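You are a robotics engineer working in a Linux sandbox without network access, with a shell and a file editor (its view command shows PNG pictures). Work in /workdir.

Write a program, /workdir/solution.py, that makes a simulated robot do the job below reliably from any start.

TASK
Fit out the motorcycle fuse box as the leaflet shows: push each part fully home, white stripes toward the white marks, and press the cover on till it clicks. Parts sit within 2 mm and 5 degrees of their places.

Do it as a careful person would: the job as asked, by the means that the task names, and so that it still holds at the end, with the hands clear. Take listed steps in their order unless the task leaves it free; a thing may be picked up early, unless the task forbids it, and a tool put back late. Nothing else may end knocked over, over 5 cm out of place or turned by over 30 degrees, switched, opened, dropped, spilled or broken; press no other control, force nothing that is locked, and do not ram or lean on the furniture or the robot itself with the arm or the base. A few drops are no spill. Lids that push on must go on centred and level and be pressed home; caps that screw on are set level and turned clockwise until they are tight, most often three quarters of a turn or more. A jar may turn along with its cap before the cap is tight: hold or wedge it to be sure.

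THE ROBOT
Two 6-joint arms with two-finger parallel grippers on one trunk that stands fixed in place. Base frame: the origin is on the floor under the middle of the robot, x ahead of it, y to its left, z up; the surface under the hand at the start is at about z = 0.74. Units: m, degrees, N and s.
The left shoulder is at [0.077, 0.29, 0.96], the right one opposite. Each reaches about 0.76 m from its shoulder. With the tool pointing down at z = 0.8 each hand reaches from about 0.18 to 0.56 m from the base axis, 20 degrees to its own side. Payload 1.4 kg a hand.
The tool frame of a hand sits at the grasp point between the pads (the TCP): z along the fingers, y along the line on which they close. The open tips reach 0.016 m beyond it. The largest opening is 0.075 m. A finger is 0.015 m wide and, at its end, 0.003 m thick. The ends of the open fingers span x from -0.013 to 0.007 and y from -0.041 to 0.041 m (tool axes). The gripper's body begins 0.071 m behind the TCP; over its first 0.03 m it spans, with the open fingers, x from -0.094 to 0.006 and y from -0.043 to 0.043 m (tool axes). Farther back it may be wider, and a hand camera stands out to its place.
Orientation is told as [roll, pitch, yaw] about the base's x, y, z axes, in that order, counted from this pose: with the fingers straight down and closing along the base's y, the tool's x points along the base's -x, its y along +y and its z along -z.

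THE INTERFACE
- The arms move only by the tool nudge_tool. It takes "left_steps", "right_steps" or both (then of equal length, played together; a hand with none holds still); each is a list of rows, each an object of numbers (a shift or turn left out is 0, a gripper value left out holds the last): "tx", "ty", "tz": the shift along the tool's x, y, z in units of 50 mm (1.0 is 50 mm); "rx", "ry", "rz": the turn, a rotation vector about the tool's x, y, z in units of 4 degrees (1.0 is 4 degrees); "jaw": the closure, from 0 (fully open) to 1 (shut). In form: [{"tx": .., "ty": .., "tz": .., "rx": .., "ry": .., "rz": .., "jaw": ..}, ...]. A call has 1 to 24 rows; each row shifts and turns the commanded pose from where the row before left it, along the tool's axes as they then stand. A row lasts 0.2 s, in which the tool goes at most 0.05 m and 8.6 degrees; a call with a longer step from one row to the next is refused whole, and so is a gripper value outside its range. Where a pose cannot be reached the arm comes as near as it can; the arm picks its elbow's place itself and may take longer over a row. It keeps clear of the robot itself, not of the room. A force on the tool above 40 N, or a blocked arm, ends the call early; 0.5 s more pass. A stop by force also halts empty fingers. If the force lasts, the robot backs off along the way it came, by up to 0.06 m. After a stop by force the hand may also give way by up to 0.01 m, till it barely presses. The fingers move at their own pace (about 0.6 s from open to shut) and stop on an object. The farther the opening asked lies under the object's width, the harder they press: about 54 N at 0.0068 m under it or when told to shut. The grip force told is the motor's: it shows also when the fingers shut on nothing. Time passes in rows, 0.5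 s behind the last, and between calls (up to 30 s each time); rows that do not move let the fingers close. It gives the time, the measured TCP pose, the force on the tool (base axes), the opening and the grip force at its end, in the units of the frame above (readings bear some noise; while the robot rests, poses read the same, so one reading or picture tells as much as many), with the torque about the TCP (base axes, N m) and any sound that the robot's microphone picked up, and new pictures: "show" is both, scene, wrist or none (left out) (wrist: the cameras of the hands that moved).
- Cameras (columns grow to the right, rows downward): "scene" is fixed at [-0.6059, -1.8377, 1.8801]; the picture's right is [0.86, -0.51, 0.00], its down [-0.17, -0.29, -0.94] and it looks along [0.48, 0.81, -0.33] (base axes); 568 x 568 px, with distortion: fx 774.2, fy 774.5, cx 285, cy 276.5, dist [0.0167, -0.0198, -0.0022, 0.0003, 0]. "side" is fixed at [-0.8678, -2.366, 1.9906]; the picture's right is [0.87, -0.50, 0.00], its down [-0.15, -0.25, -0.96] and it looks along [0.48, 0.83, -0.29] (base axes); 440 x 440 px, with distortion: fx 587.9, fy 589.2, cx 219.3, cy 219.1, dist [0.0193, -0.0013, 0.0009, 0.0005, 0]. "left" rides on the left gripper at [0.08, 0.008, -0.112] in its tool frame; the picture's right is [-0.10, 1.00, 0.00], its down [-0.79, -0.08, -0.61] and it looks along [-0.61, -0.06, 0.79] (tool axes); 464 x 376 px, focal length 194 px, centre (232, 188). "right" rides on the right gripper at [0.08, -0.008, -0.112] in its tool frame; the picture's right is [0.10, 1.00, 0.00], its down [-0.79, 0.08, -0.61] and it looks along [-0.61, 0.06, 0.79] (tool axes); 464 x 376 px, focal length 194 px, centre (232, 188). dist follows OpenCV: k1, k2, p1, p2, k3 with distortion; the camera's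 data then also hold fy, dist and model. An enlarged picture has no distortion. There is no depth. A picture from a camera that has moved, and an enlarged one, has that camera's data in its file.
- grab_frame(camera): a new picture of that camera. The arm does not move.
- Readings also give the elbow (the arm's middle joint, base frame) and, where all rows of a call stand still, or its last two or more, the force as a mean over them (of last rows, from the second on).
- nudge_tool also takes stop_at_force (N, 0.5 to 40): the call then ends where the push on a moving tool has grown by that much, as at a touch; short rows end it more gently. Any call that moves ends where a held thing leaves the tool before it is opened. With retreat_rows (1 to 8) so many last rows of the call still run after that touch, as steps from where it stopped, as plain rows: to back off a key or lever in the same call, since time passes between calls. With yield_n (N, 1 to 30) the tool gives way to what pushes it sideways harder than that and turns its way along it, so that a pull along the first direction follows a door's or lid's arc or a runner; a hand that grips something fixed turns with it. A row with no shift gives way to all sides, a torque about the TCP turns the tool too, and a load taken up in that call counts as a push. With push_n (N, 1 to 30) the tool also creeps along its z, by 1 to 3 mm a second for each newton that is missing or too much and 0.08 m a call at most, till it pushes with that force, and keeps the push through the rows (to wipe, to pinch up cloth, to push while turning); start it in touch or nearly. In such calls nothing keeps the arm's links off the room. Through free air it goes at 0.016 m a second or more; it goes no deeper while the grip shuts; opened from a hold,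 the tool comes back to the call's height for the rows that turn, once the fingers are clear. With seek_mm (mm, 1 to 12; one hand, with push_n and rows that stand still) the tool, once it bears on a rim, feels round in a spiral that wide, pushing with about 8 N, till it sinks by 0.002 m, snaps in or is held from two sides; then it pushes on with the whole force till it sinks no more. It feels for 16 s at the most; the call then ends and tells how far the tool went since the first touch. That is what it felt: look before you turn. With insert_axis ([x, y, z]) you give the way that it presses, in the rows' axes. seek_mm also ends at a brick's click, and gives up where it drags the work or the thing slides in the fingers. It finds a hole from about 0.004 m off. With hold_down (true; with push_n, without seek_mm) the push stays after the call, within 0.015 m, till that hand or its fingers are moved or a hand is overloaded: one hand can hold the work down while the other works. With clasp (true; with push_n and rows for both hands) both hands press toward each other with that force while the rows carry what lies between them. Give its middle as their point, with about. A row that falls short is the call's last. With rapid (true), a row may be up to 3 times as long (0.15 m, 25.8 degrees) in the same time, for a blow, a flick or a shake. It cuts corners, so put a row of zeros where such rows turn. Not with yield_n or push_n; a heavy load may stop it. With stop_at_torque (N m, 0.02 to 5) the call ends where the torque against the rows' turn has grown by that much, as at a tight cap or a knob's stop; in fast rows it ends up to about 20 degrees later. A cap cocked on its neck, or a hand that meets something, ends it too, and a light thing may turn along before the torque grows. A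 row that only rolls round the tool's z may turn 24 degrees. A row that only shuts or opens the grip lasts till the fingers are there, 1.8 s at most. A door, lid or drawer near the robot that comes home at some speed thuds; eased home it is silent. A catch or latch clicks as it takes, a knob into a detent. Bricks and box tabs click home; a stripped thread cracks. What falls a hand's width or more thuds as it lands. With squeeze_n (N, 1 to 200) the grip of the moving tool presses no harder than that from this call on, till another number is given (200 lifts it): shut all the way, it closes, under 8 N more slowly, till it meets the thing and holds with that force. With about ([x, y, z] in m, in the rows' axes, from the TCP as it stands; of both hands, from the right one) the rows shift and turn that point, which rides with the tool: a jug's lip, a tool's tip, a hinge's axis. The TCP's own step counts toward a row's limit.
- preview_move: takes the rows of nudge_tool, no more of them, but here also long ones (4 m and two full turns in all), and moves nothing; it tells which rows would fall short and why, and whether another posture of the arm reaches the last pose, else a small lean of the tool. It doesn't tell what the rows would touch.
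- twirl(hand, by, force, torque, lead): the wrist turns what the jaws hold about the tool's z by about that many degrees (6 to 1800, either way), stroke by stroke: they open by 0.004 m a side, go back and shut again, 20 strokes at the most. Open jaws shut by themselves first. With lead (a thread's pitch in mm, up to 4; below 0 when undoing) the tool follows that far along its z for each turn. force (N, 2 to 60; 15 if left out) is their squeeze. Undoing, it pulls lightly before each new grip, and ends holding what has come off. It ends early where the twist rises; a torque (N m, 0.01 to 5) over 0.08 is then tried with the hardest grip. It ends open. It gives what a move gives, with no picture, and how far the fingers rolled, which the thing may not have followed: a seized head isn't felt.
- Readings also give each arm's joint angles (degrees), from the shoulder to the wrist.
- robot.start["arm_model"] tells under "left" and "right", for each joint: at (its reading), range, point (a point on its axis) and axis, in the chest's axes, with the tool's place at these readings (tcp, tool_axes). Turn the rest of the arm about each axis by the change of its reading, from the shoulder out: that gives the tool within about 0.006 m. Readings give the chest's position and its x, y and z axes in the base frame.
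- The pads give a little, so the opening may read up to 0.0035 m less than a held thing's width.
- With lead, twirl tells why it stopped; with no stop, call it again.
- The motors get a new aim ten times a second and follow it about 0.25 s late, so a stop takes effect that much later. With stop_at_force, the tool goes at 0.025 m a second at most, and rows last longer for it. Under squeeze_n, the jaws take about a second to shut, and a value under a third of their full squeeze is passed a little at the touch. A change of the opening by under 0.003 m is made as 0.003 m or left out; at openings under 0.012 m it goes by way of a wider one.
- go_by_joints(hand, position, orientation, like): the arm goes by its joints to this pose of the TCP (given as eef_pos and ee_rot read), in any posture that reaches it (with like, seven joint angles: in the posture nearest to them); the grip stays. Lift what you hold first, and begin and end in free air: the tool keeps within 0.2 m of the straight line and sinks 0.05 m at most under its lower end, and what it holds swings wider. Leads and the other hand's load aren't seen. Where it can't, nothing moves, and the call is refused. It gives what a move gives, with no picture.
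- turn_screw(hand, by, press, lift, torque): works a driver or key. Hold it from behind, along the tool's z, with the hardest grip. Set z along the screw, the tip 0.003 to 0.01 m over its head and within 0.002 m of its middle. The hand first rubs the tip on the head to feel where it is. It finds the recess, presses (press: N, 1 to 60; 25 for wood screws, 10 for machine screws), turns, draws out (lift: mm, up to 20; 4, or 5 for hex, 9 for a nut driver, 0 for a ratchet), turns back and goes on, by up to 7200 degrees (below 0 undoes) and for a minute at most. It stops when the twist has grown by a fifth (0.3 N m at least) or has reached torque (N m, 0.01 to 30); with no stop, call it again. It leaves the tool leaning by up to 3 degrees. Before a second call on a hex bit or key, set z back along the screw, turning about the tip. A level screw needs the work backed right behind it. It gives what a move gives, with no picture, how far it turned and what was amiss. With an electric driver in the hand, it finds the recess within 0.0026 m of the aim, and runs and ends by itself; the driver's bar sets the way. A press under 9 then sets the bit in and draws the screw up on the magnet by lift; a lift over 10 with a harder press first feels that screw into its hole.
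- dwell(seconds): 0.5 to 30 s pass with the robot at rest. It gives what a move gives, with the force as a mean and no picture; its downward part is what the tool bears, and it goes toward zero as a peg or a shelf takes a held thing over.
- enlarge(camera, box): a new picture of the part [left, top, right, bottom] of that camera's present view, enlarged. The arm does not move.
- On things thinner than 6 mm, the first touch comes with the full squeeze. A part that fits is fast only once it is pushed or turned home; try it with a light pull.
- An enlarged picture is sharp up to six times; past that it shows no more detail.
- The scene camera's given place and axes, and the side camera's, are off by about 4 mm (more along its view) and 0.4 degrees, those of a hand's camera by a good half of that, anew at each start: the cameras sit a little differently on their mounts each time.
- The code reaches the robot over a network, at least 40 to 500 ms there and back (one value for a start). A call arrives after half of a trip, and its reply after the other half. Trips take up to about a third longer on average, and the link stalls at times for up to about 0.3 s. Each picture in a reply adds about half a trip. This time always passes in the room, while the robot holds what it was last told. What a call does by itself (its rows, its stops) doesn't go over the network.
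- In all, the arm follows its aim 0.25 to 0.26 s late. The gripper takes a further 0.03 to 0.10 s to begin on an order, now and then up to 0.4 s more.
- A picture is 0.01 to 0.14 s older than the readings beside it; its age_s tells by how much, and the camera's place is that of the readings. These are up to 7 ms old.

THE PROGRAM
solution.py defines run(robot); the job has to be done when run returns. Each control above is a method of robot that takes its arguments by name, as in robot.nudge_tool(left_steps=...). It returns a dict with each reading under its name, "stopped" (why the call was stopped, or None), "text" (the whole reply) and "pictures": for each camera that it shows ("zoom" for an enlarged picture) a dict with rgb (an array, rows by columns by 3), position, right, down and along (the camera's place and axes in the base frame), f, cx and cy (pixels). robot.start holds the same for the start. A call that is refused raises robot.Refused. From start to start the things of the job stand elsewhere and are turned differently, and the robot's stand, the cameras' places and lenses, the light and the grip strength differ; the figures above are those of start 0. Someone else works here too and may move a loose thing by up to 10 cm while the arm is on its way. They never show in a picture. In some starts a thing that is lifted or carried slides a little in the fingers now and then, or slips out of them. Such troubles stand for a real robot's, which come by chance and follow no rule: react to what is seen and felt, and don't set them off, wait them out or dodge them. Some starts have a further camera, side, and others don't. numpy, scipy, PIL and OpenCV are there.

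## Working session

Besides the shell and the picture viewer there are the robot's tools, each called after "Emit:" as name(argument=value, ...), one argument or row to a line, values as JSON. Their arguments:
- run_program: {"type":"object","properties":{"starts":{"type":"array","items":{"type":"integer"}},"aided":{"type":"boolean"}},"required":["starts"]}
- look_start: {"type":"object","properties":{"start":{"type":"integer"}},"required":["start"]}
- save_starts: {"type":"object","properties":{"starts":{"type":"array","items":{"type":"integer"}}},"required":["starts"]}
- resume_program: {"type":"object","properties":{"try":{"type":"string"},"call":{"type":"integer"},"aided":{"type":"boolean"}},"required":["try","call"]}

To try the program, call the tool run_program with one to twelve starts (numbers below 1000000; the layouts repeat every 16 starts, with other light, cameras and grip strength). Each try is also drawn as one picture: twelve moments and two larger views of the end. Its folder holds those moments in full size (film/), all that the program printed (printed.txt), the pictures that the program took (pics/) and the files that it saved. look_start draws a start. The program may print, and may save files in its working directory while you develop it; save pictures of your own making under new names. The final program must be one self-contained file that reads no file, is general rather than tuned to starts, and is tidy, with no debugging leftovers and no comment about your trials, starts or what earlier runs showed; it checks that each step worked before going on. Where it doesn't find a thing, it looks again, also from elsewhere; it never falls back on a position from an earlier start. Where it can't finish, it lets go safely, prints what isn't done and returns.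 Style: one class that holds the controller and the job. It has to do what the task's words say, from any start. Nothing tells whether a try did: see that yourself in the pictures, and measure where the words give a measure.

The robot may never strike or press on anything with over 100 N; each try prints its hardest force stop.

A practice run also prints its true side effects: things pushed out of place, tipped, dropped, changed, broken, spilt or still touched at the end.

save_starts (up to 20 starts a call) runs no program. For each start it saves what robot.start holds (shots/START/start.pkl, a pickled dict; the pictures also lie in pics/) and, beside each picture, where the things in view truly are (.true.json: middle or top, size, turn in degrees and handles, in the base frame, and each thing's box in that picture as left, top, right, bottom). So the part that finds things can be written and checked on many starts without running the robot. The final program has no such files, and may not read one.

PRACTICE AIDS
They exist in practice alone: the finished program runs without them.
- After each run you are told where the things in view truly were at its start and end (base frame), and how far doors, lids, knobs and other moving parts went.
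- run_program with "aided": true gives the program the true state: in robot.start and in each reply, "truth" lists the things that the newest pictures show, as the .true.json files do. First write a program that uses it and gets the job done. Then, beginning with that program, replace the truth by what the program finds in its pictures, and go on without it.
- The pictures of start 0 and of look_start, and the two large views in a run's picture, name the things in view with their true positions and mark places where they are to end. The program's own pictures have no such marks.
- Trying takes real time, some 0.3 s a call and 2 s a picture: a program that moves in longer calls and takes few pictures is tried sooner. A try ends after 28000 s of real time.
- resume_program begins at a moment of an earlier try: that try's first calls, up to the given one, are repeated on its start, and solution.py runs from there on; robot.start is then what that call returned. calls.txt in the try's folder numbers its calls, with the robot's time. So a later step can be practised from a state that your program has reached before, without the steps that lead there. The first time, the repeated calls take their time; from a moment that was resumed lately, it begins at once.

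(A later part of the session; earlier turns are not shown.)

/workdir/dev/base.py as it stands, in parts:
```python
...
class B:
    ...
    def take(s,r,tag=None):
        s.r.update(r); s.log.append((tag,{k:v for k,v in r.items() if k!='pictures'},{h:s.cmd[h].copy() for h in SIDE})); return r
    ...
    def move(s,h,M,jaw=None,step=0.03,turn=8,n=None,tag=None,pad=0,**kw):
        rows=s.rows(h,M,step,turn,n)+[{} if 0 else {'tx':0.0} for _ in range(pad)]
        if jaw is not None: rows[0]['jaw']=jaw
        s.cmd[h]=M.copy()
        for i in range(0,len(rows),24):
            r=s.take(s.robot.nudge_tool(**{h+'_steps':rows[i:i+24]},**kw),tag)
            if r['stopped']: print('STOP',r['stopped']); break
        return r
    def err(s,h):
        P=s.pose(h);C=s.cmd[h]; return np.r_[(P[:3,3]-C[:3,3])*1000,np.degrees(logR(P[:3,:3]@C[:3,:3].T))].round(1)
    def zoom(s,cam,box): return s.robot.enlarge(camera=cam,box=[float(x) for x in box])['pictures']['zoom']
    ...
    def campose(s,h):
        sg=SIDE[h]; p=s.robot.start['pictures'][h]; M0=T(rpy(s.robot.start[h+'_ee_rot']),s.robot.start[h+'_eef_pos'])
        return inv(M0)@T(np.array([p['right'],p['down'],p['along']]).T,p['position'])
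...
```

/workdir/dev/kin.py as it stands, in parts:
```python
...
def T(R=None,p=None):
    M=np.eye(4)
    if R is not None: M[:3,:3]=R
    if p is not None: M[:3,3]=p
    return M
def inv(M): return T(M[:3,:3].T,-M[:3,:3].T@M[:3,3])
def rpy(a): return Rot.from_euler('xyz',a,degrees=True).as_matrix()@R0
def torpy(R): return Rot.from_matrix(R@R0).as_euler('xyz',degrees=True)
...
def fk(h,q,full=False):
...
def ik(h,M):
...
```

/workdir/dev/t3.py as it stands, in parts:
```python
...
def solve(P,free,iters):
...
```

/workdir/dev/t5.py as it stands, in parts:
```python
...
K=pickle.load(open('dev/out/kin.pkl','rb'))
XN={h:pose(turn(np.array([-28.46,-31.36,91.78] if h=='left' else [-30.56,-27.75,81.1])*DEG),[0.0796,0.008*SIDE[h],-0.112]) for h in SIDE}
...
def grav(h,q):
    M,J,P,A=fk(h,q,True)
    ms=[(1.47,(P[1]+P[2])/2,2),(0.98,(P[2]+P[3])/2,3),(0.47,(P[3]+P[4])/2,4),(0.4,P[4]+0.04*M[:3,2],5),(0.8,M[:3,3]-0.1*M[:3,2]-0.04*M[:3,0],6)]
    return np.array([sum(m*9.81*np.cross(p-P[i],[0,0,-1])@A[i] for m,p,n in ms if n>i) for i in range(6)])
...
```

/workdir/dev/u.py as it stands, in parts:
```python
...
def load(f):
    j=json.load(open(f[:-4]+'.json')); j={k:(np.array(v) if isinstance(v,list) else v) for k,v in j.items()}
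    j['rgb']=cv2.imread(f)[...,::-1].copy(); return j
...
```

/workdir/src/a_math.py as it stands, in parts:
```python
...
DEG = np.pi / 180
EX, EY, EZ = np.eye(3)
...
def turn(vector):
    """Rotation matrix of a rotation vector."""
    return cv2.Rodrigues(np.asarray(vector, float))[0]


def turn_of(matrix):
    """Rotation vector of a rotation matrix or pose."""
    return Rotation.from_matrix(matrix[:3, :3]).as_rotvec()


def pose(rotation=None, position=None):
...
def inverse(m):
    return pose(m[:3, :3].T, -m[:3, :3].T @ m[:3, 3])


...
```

View /workdir/dev/out/a.png

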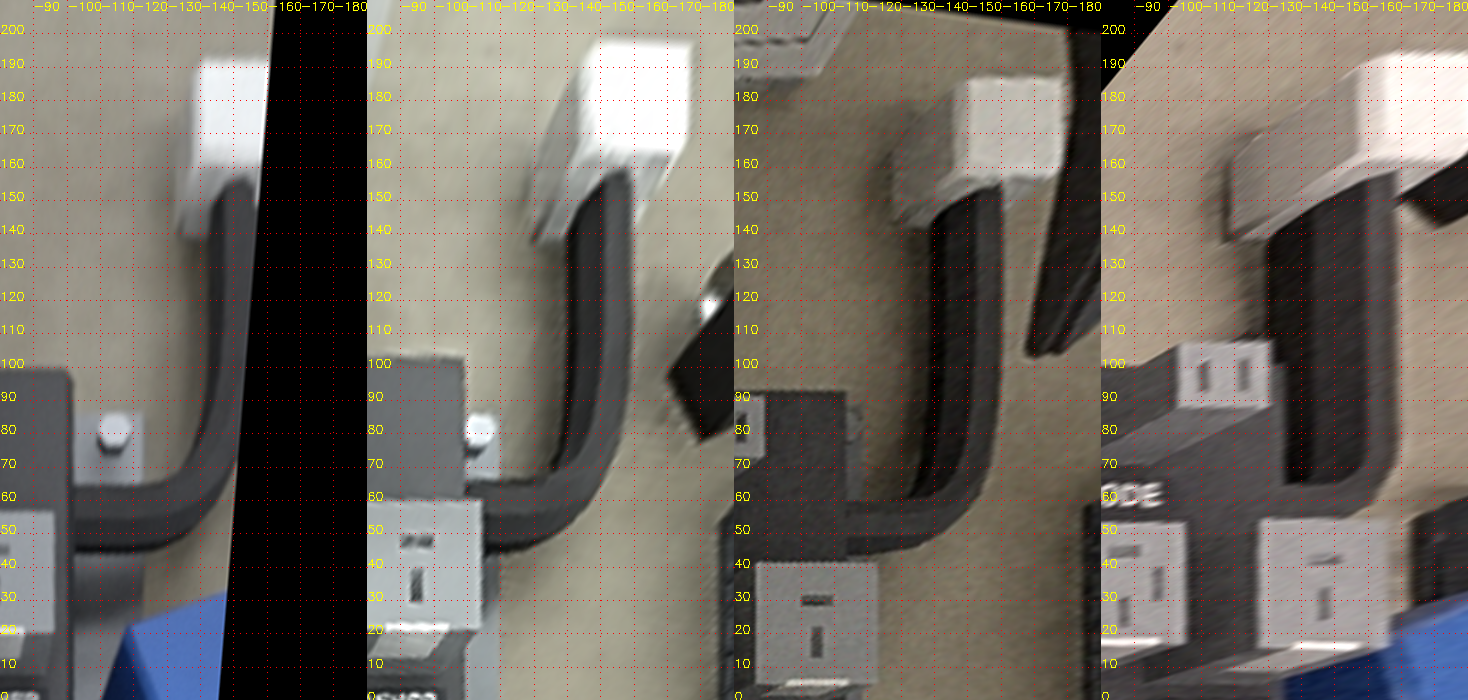

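```bash
cd /workdir && cat > dev/t13.py <<'EOF'
from t5 import *
for (s,h),(M0,L) in K.items():
    qs=np.array([ik(h,l['cam']@inverse(XN[h])) for l in L]); qc=np.array([l['qc'] for l in L]); G=np.array([grav(h,q) for q in qs]); D=np.degrees(qs-qc)[1:]; S=np.sign(np.diff(qc,axis=0))
    out=[]
    for j in range(6):
        A=np.c_[np.ones(len(D)),S[:,j],G[1:,j]]; x=np.linalg.solve(A.T@A+np.diag([0.01,0,0.01]),A.T@D[:,j]); out.append('%5.2f %5.2f %5.2f (%.2f)'%(*x,np.std(D[:,j]-A@x)))
    print(s,h[0],' | '.join(out))
print(G.mean(0),G.std(0))
print(np.c_[D[:,:4],np.degrees(np.diff(qc,axis=0))[:,:4]].round(2))
EOF
python3 dev/t13.py
```

```text
14 l -0.07 -0.03  0.00 (0.08) | -0.24 -0.40  0.01 (0.31) |  0.32 -0.38 -0.03 (0.36) |  0.40 -0.64 -0.48 (0.37) |  0.10 -0.62  0.36 (0.13) | -0.20 -0.55  0.50 (0.12)
14 r  0.02 -0.07  0.00 (0.06) | -0.49 -0.34  0.06 (0.14) |  0.59 -0.21 -0.13 (0.31) | -0.08 -0.66  0.11 (0.30) |  0.14 -0.43  0.44 (0.15) |  0.03 -0.49  0.12 (0.16)
1 l  0.07 -0.04  0.00 (0.09) |  0.09 -0.32 -0.02 (0.34) | -0.68 -0.19  0.14 (0.68) |  0.08 -0.59 -0.03 (0.47) |  0.06 -0.60  0.33 (0.14) |  0.10 -0.50 -0.39 (0.17)
1 r  0.09 -0.03  0.00 (0.08) | -0.70 -0.37  0.04 (0.24) |  0.02 -0.28  0.07 (0.44) | -0.43 -0.68  0.20 (0.30) | -0.05 -0.45 -0.01 (0.16) |  0.18 -0.51  0.17 (0.14)
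6 l  0.15 -0.03  0.00 (0.09) |  0.40 -0.21 -0.06 (0.27) | -1.59  0.03  0.34 (0.54) | -0.47 -0.48  0.59 (0.32) | -0.19 -0.59  0.27 (0.19) |  0.02 -0.57  0.25 (0.14)
6 r -0.11 -0.03  0.00 (0.07) |  0.29 -0.19 -0.04 (0.18) | -1.65 -0.02  0.32 (0.32) | -0.22 -0.32  0.39 (0.37) |  0.04 -0.51  0.54 (0.12) | -0.16 -0.48 -0.30 (0.12)
7 l  0.12 -0.03  0.00 (0.07) | -0.32 -0.30  0.01 (0.20) | -0.68 -0.21  0.16 (0.42) | -0.28 -0.47  0.51 (0.31) | -0.08 -0.45  0.44 (0.13) |  0.13 -0.61  0.10 (0.13)
7 r -0.06 -0.03  0.00 (0.07) |  0.19 -0.21 -0.04 (0.21) | -0.19 -0.13  0.09 (0.40) | -0.37 -0.47  0.47 (0.35) |  0.03 -0.53  0.18 (0.11) | -0.10 -0.55  1.06 (0.14)
[ 0.     10.4234  5.5114  0.7094 -0.0047  0.0023] [0.     1.6117 0.5445 0.3237 0.327  0.0176]
[[  0.    -0.36   0.05  -0.47 -32.73  30.44 -75.2   51.69]
 [ -0.08   0.01   0.52   0.1    9.31 -22.74  35.6  -17.23]
 [  0.01  -0.4    0.27  -0.51  12.22   6.89 -10.81  26.08]
 [ -0.11   0.13  -0.09   0.81   9.94  -9.94  35.42 -48.19]
 [ -0.03   0.14  -0.03  -0.39 -47.89 -13.07  14.48   9.1 ]
 [ -0.18  -0.37   0.16   0.46   5.62  21.09 -19.4   -0.73]
 [ -0.12  -0.1    0.11   0.87  33.51 -33.29  34.3  -33.6 ]
 [ -0.    -0.56   0.28   0.04 -29.32  16.33 -13.46   1.53]
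 [ -0.14  -0.47   0.5   -0.51   3.15   6.69 -10.25  21.46]
 [ -0.04  -0.51   0.48  -0.66 -18.89  12.74 -23.63  17.41]
 [ -0.12  -0.02   0.26   0.47  40.58 -12.83  23.54 -16.72]
 [ -0.08  -0.02   0.63  -0.8  -14.47   0.34 -13.61   9.89]
 [  0.06   0.01   0.31   0.6   22.38  -3.78   9.2  -17.57]
 [  0.06  -1.24   1.95  -1.79  -2.95  36.03 -50.01  43.92]
 [ -0.03  -0.13   0.66  -0.07  15.95 -28.15  52.53 -24.17]
 [  0.01  -0.04   0.29   0.29  -7.15 -26.85  31.78 -35.33]
 [ -0.18  -0.4    0.18  -0.19 -43.79  12.31 -23.21  52.48]
 [ -0.2   -0.44   0.45   0.33  25.49   0.72 -17.02  -5.65]
 [ -0.07  -0.24  -0.1    0.71   7.36   4.31   9.49 -22.01]
 [ -0.04  -0.34  -0.06   0.84 -43.98   6.43  38.06 -95.04]
 [ -0.1    0.09   0.08  -0.48   2.32 -10.62 -38.45 101.01]]
```

```bash
cd /workdir && cat > src/b_arm.py <<'EOF'


# ---------------------------------------------------------------- the arms

SIDES = {"left": 1, "right": -1}
LIMITS = np.array([[-148, -88, -88, -88, -88, -118], [148, 118, 85, 88, 88, 118]]) * DEG
LINKS = [((0, 0, 0), EZ), ((0.02, 0, 0), EY), ((0, 0, 0.264), EY), ((0.245, 0, 0.06), EY),
         ((0.074, 0, 0), EZ), ((0, 0, 0), EX)]
FLANGE = pose(np.array([[0, 0, 1], [0, 1, 0], [-1, 0, 0]]), (0.1663, 0, -0.044))
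FINGERS_DOWN = np.diag([-1.0, 1.0, -1.0])
FRICTION = np.array([0.05, 0.33, 0.28, 0.6, 0.53, 0.53]) * DEG      # how far a motor trails its command
PLAY = np.array([0.13, 0.08, 0.02, 0.05, 0.05, 0.05]) * DEG         # how far a link trails its motor


def shoulder(side):
    return np.array([0.06, 0.3 * side, 0.96])


def arm_chain(side, joints):
    """The tool's pose, and a point and the direction of each joint's axis."""
    rotation, point, points, axes = np.eye(3), shoulder(side), [], []
    for (offset, axis), angle in zip(LINKS, joints):
        point = point + rotation @ offset
        points.append(point)
        axes.append(rotation @ axis)
        rotation = rotation @ turn(axis * angle)
    return pose(rotation, point) @ FLANGE, np.array(points), np.array(axes)


def arm_pose(side, joints):
    return arm_chain(side, joints)[0]


def arm_joints(side, poses):
    """Joint angles, elbow up, for one tool pose or a stack of them; not-a-number where the arm is too short."""
    x, y, z, place = (np.moveaxis(poses[..., :3, k], -1, 0) for k in range(4))
    wrist = ((place - 0.1663 * z - 0.044 * x).T - shoulder(side)).T
    swing = np.arctan2(wrist[1], wrist[0])
    cos, sin = np.cos(swing), np.sin(swing)
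    pitch = np.arctan2(-z[2], cos * z[0] + sin * z[1])
    yaw = np.arcsin(np.clip(cos * z[1] - sin * z[0], -1, 1))
    normal = np.array([cos * np.sin(pitch), sin * np.sin(pitch), np.cos(pitch)])
    roll = np.arctan2((normal * y).sum(axis=0), -(normal * x).sum(axis=0))
    out = np.hypot(wrist[0], wrist[1]) - 0.02 - 0.074 * np.cos(pitch)
    up = wrist[2] + 0.074 * np.sin(pitch)
    upper, fore = 0.264, np.hypot(0.245, 0.06)
    bend = (out ** 2 + up ** 2 - upper ** 2 - fore ** 2) / (2 * upper * fore)
    bend = np.where(np.abs(bend) <= 1, np.arccos(np.clip(bend, -1, 1)), np.nan)
    lean = np.arctan2(out, up) - np.arctan2(fore * np.sin(bend), upper + fore * np.cos(bend))
    elbow = bend - np.arctan2(0.245, 0.06)
    return np.stack([swing, lean, elbow, pitch - lean - elbow, yaw, roll], axis=-1)


def read_pose(reading, name):
    angles = Rotation.from_euler("xyz", reading[name + "_ee_rot"], degrees=True)
    return pose(angles.as_matrix() @ FINGERS_DOWN, reading[name + "_eef_pos"])


def rows_between(a, b):
    """The row of nudge_tool that takes the commanded pose from a to b."""
    step = inverse(a) @ b
    values = np.r_[step[:3, 3] / 0.05, turn_of(step) / (4 * DEG)]
    return dict(zip(("tx", "ty", "tz", "rx", "ry", "rz"), map(float, values)))
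EOF
cat > dev/t14.py <<'EOF'
from u import *
for f in ('src/a_math.py','src/b_arm.py'): exec(open(f).read())
q=np.random.default_rng(0).uniform(-0.8,0.8,(5,6)); P=np.array([fk('left',x) for x in q])
print(np.abs(arm_joints(1,P)-q).max(),np.abs(arm_pose(1,q[0])-P[0]).max(),arm_joints(1,P[0])-q[0])
r=pickle.load(open('shots/0/start.pkl','rb')); print([k for k in r]); print(r['text'][:600])
import json; print(json.dumps(r['arm_model']['left'],default=lambda a:a.tolist())[:900])
EOF
python3 dev/t14.py
```

```text
3.141592653589795 1.6653345369377348e-16 [-3.1416  0.0641  0.0191  0.528  -1.0025 -3.1416]
['stopped', 'text', 'clock', 'left_eef_pos', 'left_ee_rot', 'left_contact_force', 'left_torque', 'left_grip_width', 'left_finger_force', 'left_joint angles', 'left_elbow', 'right_eef_pos', 'right_ee_rot', 'right_contact_force', 'right_torque', 'right_grip_width', 'right_finger_force', 'right_joint angles', 'right_elbow', 'chest position', 'chest axes', 'pictures', 'arm_model']
clock: 0.0
left_eef_pos: [0.3115, 0.1252, 0.9989]
left_ee_rot: [0.0, -0.5, -0.5]
left_contact_force: [-0.4, -0.4, -0.8]
left_torque: [-0.03, 0.02, 0.02]
left_grip_width: 0.075
left_finger_force: 0.1
left_joint angles: [30.7, 15.5, 0.0, 82.5, 81.5, 90.2, 30.3]
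left_elbow: [0.138, 0.2539, 1.214]
right_eef_pos: [0.2578, -0.0895, 1.0033]
right_ee_rot: [0.6, -0.1, 0.5]
right_contact_force: [-0.7, 0.1, 0.2]
right_torque: [0.02, -0.01, 0.05]
right_grip_width: 0.075
right_finger_force: 0.1
right_joint angles: [40.9, 10.4, 0.0, 87.9, 81.2, 89.6, 40.4]
right_elbow: [0.1111, -0.2559, 1.2202]
chest positi
{"at": [30.75, 15.51, 0.0, 82.5, 81.55, 90.23, 30.26], "range": [[-148.0, 173.0], [-88.0, 118.0], [0.0, 0.0], [2.0, 175.0], [-88.0, 88.0], [2.0, 178.0], [-118.0, 118.0]], "point": [[0.06, 0.3, -0.0409], [0.0772, 0.2898, 0.0], [0.0772, 0.2898, 0.0], [0.1378, 0.2537, 0.2544], [0.3535, 0.1254, 0.2797], [0.388, 0.1049, 0.206], [0.3543, 0.1251, 0.1704]], "axis": [[0.0, 0.0, -1.0], [0.5113, 0.8594, 0.0], [0.0, 0.0, 0.0], [0.5113, 0.8594, 0.0], [0.5113, 0.8594, 0.0], [0.8594, -0.5112, 0.0077], [-0.0087, 0.0006, 1.0]], "slides": [false, false, false, false, false, false, false], "tcp": [0.3115, 0.1254, 0.039], "tool_axes": [[-0.9999, 0.0085, -0.0087], [0.0085, 1.0, -0.0005], [0.0087, -0.0006, -1.0]]}
```

```bash
cd /workdir && cat > dev/e6.py <<'EOF'
def run(robot):
    b=B(robot); h='left'; X=b.campose(h)
    def short(r): return r['text'].split('clock')[0].strip()[:400]
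    def st(t,r=None): print(t,(b.pose(h)[:3,3]*1000).round(1),torpy(b.pose(h)[:3,:3]).round(1),'F',b.r[h+'_contact_force'],'t',b.r['clock'],short(r) if r else '')
    b.move('right',T(rpy([0,0,0]),[0.25,-0.4,1.0]),step=0.045)
    M=T(rpy([0,0,0]),[0.30,0.32,0.80]); r=b.move(h,M,jaw=1); print(r['text'][-300:]); print([k for k in r if 'left' not in k and 'right' not in k])
    for i in range(4):
        p=b.zoom(h,[200,150,260,200]); C=T(np.array([p['right'],p['down'],p['along']]).T,p['position'])
        st('rest'); print('   cam',((C@inv(X))[:3,3]*1000).round(1),'fk',(fk(h,b.q(h))[:3,3]*1000).round(1)); b.take(robot.dwell(seconds=0.5))
    def rows(rs,**k): return b.take(robot.nudge_tool(left_steps=rs,**k))
    r=rows([{'tz':0.1}]*14,stop_at_force=6); st('touch',r)
    r=rows([{'tz':0.0}]*3); st('still',r)
    r=rows([{'tz':-0.2}]*5+[{'tz':0}]*2); st('up50',r)
    r=rows([{'tz':0.2}]*4+[{'tz':0}]*2); st('down40',r)
    r=rows([{'tz':0.0}]*15,push_n=10); st('push10',r)
    r=rows([{'tz':0.0}]*3); st('still',r)
    r=rows([{'tz':0.0}]*15,push_n=25); st('push25',r)
    r=rows([{'tz':0.0}]*3); st('still',r)
    r=rows([{'tz':-0.2}]*5+[{'tz':0}]*2); st('up50',r)
    r=rows([{'tz':0.2}]*4+[{'tz':0}]*2); st('down40',r)
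    for i in range(9):
        r=rows([{'tz':0.05}]*2+[{'tz':0}]*2); st('down5',r)
        if r['stopped']: break
    r=rows([{'tz':-0.2}]*5+[{'tz':0}]*2); st('up50',r)
    M=T(rpy([0,0,0]),[0.30,0.32,0.85]); r=b.take(robot.go_by_joints(hand=h,position=[0.3,0.32,0.85],orientation=[0,0,0])); st('gbj',r); b.cmd[h]=M
    for x in (0.6,0.7,0.74,0.76,0.77,0.78,0.79,0.80):
        M=T(rpy([0,-60,0]),[x,0.3,0.84]); r=b.move(h,M,pad=3); q=ik(h,M); print('reach',x,b.err(h),None if q is None else np.degrees(q).round(1),np.degrees(b.q(h)),short(r))
    b.move(h,T(rpy([0,0,0]),[0.3,0.3,0.95]))
    b.move('right',T(rpy([50,0,0]),[0.35,-0.05,0.9]),jaw=1)
    b.move(h,T(rpy([-50,0,0]),[0.35,0.1,0.9]))
    for y in (0.04,0.01,-0.005,-0.012,-0.018,-0.024):
        r=b.move(h,T(rpy([-50,0,0]),[0.35,y,0.9]),pad=2); print('meet',y,b.err(h),b.err('right'),b.r['left_contact_force'],short(r))
    robot.enlarge(camera='left',box=[150,100,310,240])
EOF
./mk dev/e6.py
```

```text
(no output)
```

Emit:
run_program(
  starts=[1],
)

```text
start 1: the program ran to its end; ended at 75 s after 44 calls; force stops 3, the hardest at 45 N; side effects: none; picture: runs/010_start1/film.png
truly, at the start (base frame, m): red blade fuse middle [0.494, 0.194, 0.742], turned -45.0 degrees; green blade fuse middle [0.436, 0.206, 0.742], turned 146.0 degrees; blue blade fuse middle [0.435, 0.034, 0.742], turned -157.0 degrees; orange blade fuse middle [0.393, 0.008, 0.742], turned -108.0 degrees; yellow blade fuse middle [0.326, 0.086, 0.742], turned -91.0 degrees; purple blade fuse middle [0.588, 0.494, 0.742], turned -82.0 degrees; black relay middle [0.686, -0.206, 0.754], turned 66.0 degrees; black relay middle [0.689, 0.013, 0.754], turned -58.0 degrees; black relay middle [0.376, -0.327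, 0.754], turned -136.0 degrees; flasher can middle [0.32, 0.161, 0.755], turned -173.0 degrees; ignition module middle [0.59, -0.25, 0.772], turned -90.0 degrees; brown diode middle [0.38, 0.358, 0.746], turned -161.0 degrees; clear fuse cover middle [0.356, -0.097, 0.752], turned -126.0 degrees; relay holder middle [0.545, -0.25, 0.748], turned -90.0 degrees; fuse holder middle [0.535, 0.31, 0.748], turned -90.0 degrees
truly, at the end (base frame, m): red blade fuse middle [0.494, 0.194, 0.742], turned -45.0 degrees; green blade fuse middle [0.436, 0.206, 0.742], turned 146.0 degrees; blue blade fuse middle [0.435, 0.034, 0.742], turned -157.0 degrees; orange blade fuse middle [0.393, 0.008, 0.742], turned -108.0 degrees; yellow blade fuse middle [0.326, 0.086, 0.742], turned -91.0 degrees; purple blade fuse middle [0.588, 0.494, 0.742], turned -82.0 degrees; black relay middle [0.686, -0.206, 0.754], turned 66.0 degrees; black relay middle [0.689, 0.013, 0.754], turned -58.0 degrees; black relay middle [0.376, -0.327, 0.754], turned -136.0 degrees; flasher can middle [0.32, 0.161, 0.755], turned -173.0 degrees; ignition module middle [0.59, -0.25, 0.772], turned -90.0 degrees; brown diode middle [0.38, 0.358, 0.746], turned -161.0 degrees; clear fuse cover middle [0.356, -0.097, 0.752], turned -126.0 degrees; relay holder middle [0.545, -0.25, 0.748], turned -90.0 degrees; fuse holder middle [0.535, 0.31, 0.748], turned -90.0 degrees
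sh25 [295.6 320.9 752.2] [0.4 1.4 0.4] F [2.5, 0.2, 25.4] t 27.9 
still [295.6 320.9 752.2] [0.4 1.4 0.4] F [2.9, -0.2, 25.7] t 29.2 
up50 [300.  321.9 794.7] [0.5 0.  0.5] F [0.5, -0.2, -1.1] t 31.4 
down40 [299.6 321.7 756.4] [0.4 0.2 0.5] F [0.1, 0.7, 0.6] t 33.3 
down5 [299.1 321.8 753.9] [0.4 0.4 0.5] F [0.4, 0.4, 9.7] t 34.8 
down5 [297.7 321.8 752.7] [0.4 0.9 0.5] F [2.5, -1.3, 24.8] t 36.3 
down5 [293.9 320.7 749.3] [0.4 1.9 0.4] F [4.3, 1.0, 32.8] t 37.9 
down5 [298.2 322.3 752.8] [0.7 1.2 0.3] F [4.0, 0.4, 20.7] t 39.1 
up50 [296.  321.  797.3] [0.5 2.  0.2] F [0.5, 0.3, -0.8] t 41.2 
gbj [305.3 321.6 846.8] [ 0.6 -0.9  0.2] F [0.1, 0.0, -1.5] t 42.3 
reach 0.6 [-1.9  1.9 -1.   0.3  0.7 -0.2] [  0.   35.6  22.6 -28.1   0.    0. ] [  0.3  35.4  22.5 -27.2  -0.3   0.5] 
reach 0.7 [ 2.2  1.1  5.2  0.2 -0.7 -0.4] [  0.   53.3 -11.3 -12.    0.    0. ] [  0.1  53.  -11.5 -12.2  -0.3   0.5] 
reach 0.74 [ 1.   1.1  5.1  0.2 -0.6 -0.4] [  0.   63.  -30.4  -2.6   0.    0. ] [  0.1  62.5 -30.2  -2.9  -0.3   0.5] 
reach 0.76 [ 2.4  1.7  4.9  0.2 -0.6 -0.3] [  0.   69.6 -43.5   3.9   0.    0. ] [  0.2  69.6 -44.2   4.   -0.3   0.5] 
reach 0.77 [ 1.6  1.3  5.2  0.2 -0.7 -0.4] [  0.   74.1 -52.6   8.5   0.    0. ] [  0.1  73.7 -52.5   8.1  -0.3   0.5] 
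reach 0.78 [ 7.1  1.6  6.4  0.2 -2.8 -0.3] [  0.   82.4 -69.4  17.    0.    0. ] [  0.2  82.2 -68.4  13.4  -0.3   0.4] 
STOP stopped in row 1 (left hand): the force on the tool passed its limit at 40 N (the readings are from after the stop); the commanded pose is now the measured one
reach 0.79 [-15.6   1.5 -30.    0.2   1.8  -0.2] None [  0.2  82.8 -64.7  13.8  -0.3   0.4] 
STOP stopped in row 2 (left hand): the force on the tool passed its limit at 40 N (the readings are from after the stop); the commanded pose is now the measured one
reach 0.8 [-27.7   1.3 -47.8   0.2   2.3  -0.4] None [  0.1  83.6 -62.5  11.2  -0.2   0.4] 
meet 0.04 [-29.7   3.1 -37.   -0.2   2.6  -1. ] [ 2.7 -3.1 -1.2 -1.1 -0.6 -0.3] [-2.3, 0.7, 1.3] 
meet 0.01 [-29.6   3.4 -37.9  -0.1   2.6  -1. ] [ 2.7 -3.1 -1.2 -1.1 -0.6 -0.3] [-1.8, 0.8, 0.5] 
meet -0.005 [-29.3   3.1 -37.6  -0.1   2.6  -0.9] [ 2.7 -3.1 -1.2 -1.1 -0.6 -0.3] [-2.1, 1.0, 0.2] 
meet -0.012 [-29.8   4.3 -38.1  -0.1   2.6  -0.9] [ 2.7 -3.1 -1.2 -1.1 -0.6 -0.3] [-1.7, 1.2, 0.9] 
meet -0.018 [-29.7   4.5 -37.9   0.    2.7  -0.9] [ 2.7 -3.1 -1.2 -1.1 -0.6 -0.3] [-2.3, 1.2, 0.5] 
meet -0.024 [-29.6   4.7 -37.8   0.    2.7  -0.9] [ 2.7 -3.1 -1.2 -1.1 -0.6 -0.3] [-1.9, 1.5, -0.8]
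```

```bash
cd /workdir && head -30 runs/010_start1/printed.txt | cut -c1-420; grep -n STOP runs/010_start1/printed.txt | cut -c1-200; grep -n -i "stop" runs/010_start1/calls.txt | cut -c1-400
```

```text
e: 0.0
right_joint angles: [-23.4, -4.3, 0.0, 103.7, 80.3, 90.2, -23.1]
right_elbow: [0.06, -0.2999, 1.223]
left joints allow a turn about the tool's z of: [120.0, -130.0]
chest position: [0.0, -0.0001, 0.96]
chest axes: [[1.0, 0.0, 0.0], [0.0, 1.0, 0.0], [0.0, 0.0, 1.0]]
head pan, tilt: [0.9, 58.9]
['stopped', 'text', 'clock', 'chest position', 'chest axes', 'head pan, tilt', 'pictures']
rest [295.7 319.4 801.4] [0.6 1.  1. ] F [0.4, -0.1, 0.3] t 4.4 
   cam [298.8 320.3 800.4] fk [295.3 319.5 801.3]
rest [299.4 320.3 800.3] [0.5 0.1 0.4] F [-0.6, -0.3, 0.6] t 5.9 
   cam [299.1 320.4 800.4] fk [299.2 320.  800.1]
rest [299.4 320.3 800.3] [0.5 0.1 0.4] F [-0.7, 0.8, 0.0] t 7.5 
   cam [299.1 320.4 800.4] fk [299.2 320.  800.1]
rest [299.4 320.4 800.2] [0.5 0.1 0.4] F [-0.2, 0.3, 1.2] t 9.1 
   cam [299.1 320.5 800.4] fk [299.2 320.4 800.1]
touch [298.7 320.5 754.7] [0.6 0.6 0.2] F [-0.9, 0.7, 0.9] t 13.7 
still [299.1 321.3 754.8] [0.5 0.4 0.4] F [2.6, -0.8, 0.3] t 15.0 
up50 [299.5 321.2 802.7] [0.5 0.1 0.4] F [0.4, -0.6, -1.5] t 17.2 
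down40 [298.8 321.  765.9] [0.5 0.2 0.3] F [-0.3, 0.4, 0.8] t 19.1 
push10 [298.1 321.1 754.1] [0.5 0.5 0.4] F [3.0, 0.6, 12.3] t 22.8 
still [298.1 321.1 754.1] [0.5 0.5 0.4] F [2.9, -0.4, 12.2] t 24.2 
push25 [295.6 320.9 752.2] [0.4 1.4 0.4] F [2.5, 0.2, 25.4] t 27.9 
still [295.6 320.9 752.2] [0.4 1.4 0.4] F [2.9, -0.2, 25.7] t 29.2 
up50 [300.  321.9 794.7] [0.5 0.  0.5] F [0.5, -0.2, -1.1] t 31.4 
down40 [299.6 321.7 756.4] [0.4 0.2 0.5] F [0.1, 0.7, 0.6] t 33.3 
down5 [299.1 321.8 753.9] [0.4 0.4 0.5] F [0.4, 0.4, 9.7] t 34.8 
down5 [297.7 321.8 752.7] [0.4 0.9 0.5] F [2.5, -1.3, 24.8] t 36.3 
down5 [293.9 320.7 749.3] [0.4 1.9 0.4] F [4.3, 1.0, 32.8] t 37.9 
down5 [298.2 322.3 752.8] [0.7 1.2 0.3] F [4.0, 0.4, 20.7] t 39.1 
39:STOP stopped in row 1 (left hand): the force on the tool passed its limit at 40 N (the readings are from after the stop); the commanded pose is now the measured one
41:STOP stopped in row 2 (left hand): the force on the tool passed its limit at 40 N (the readings are from after the stop); the commanded pose is now the measured one
```

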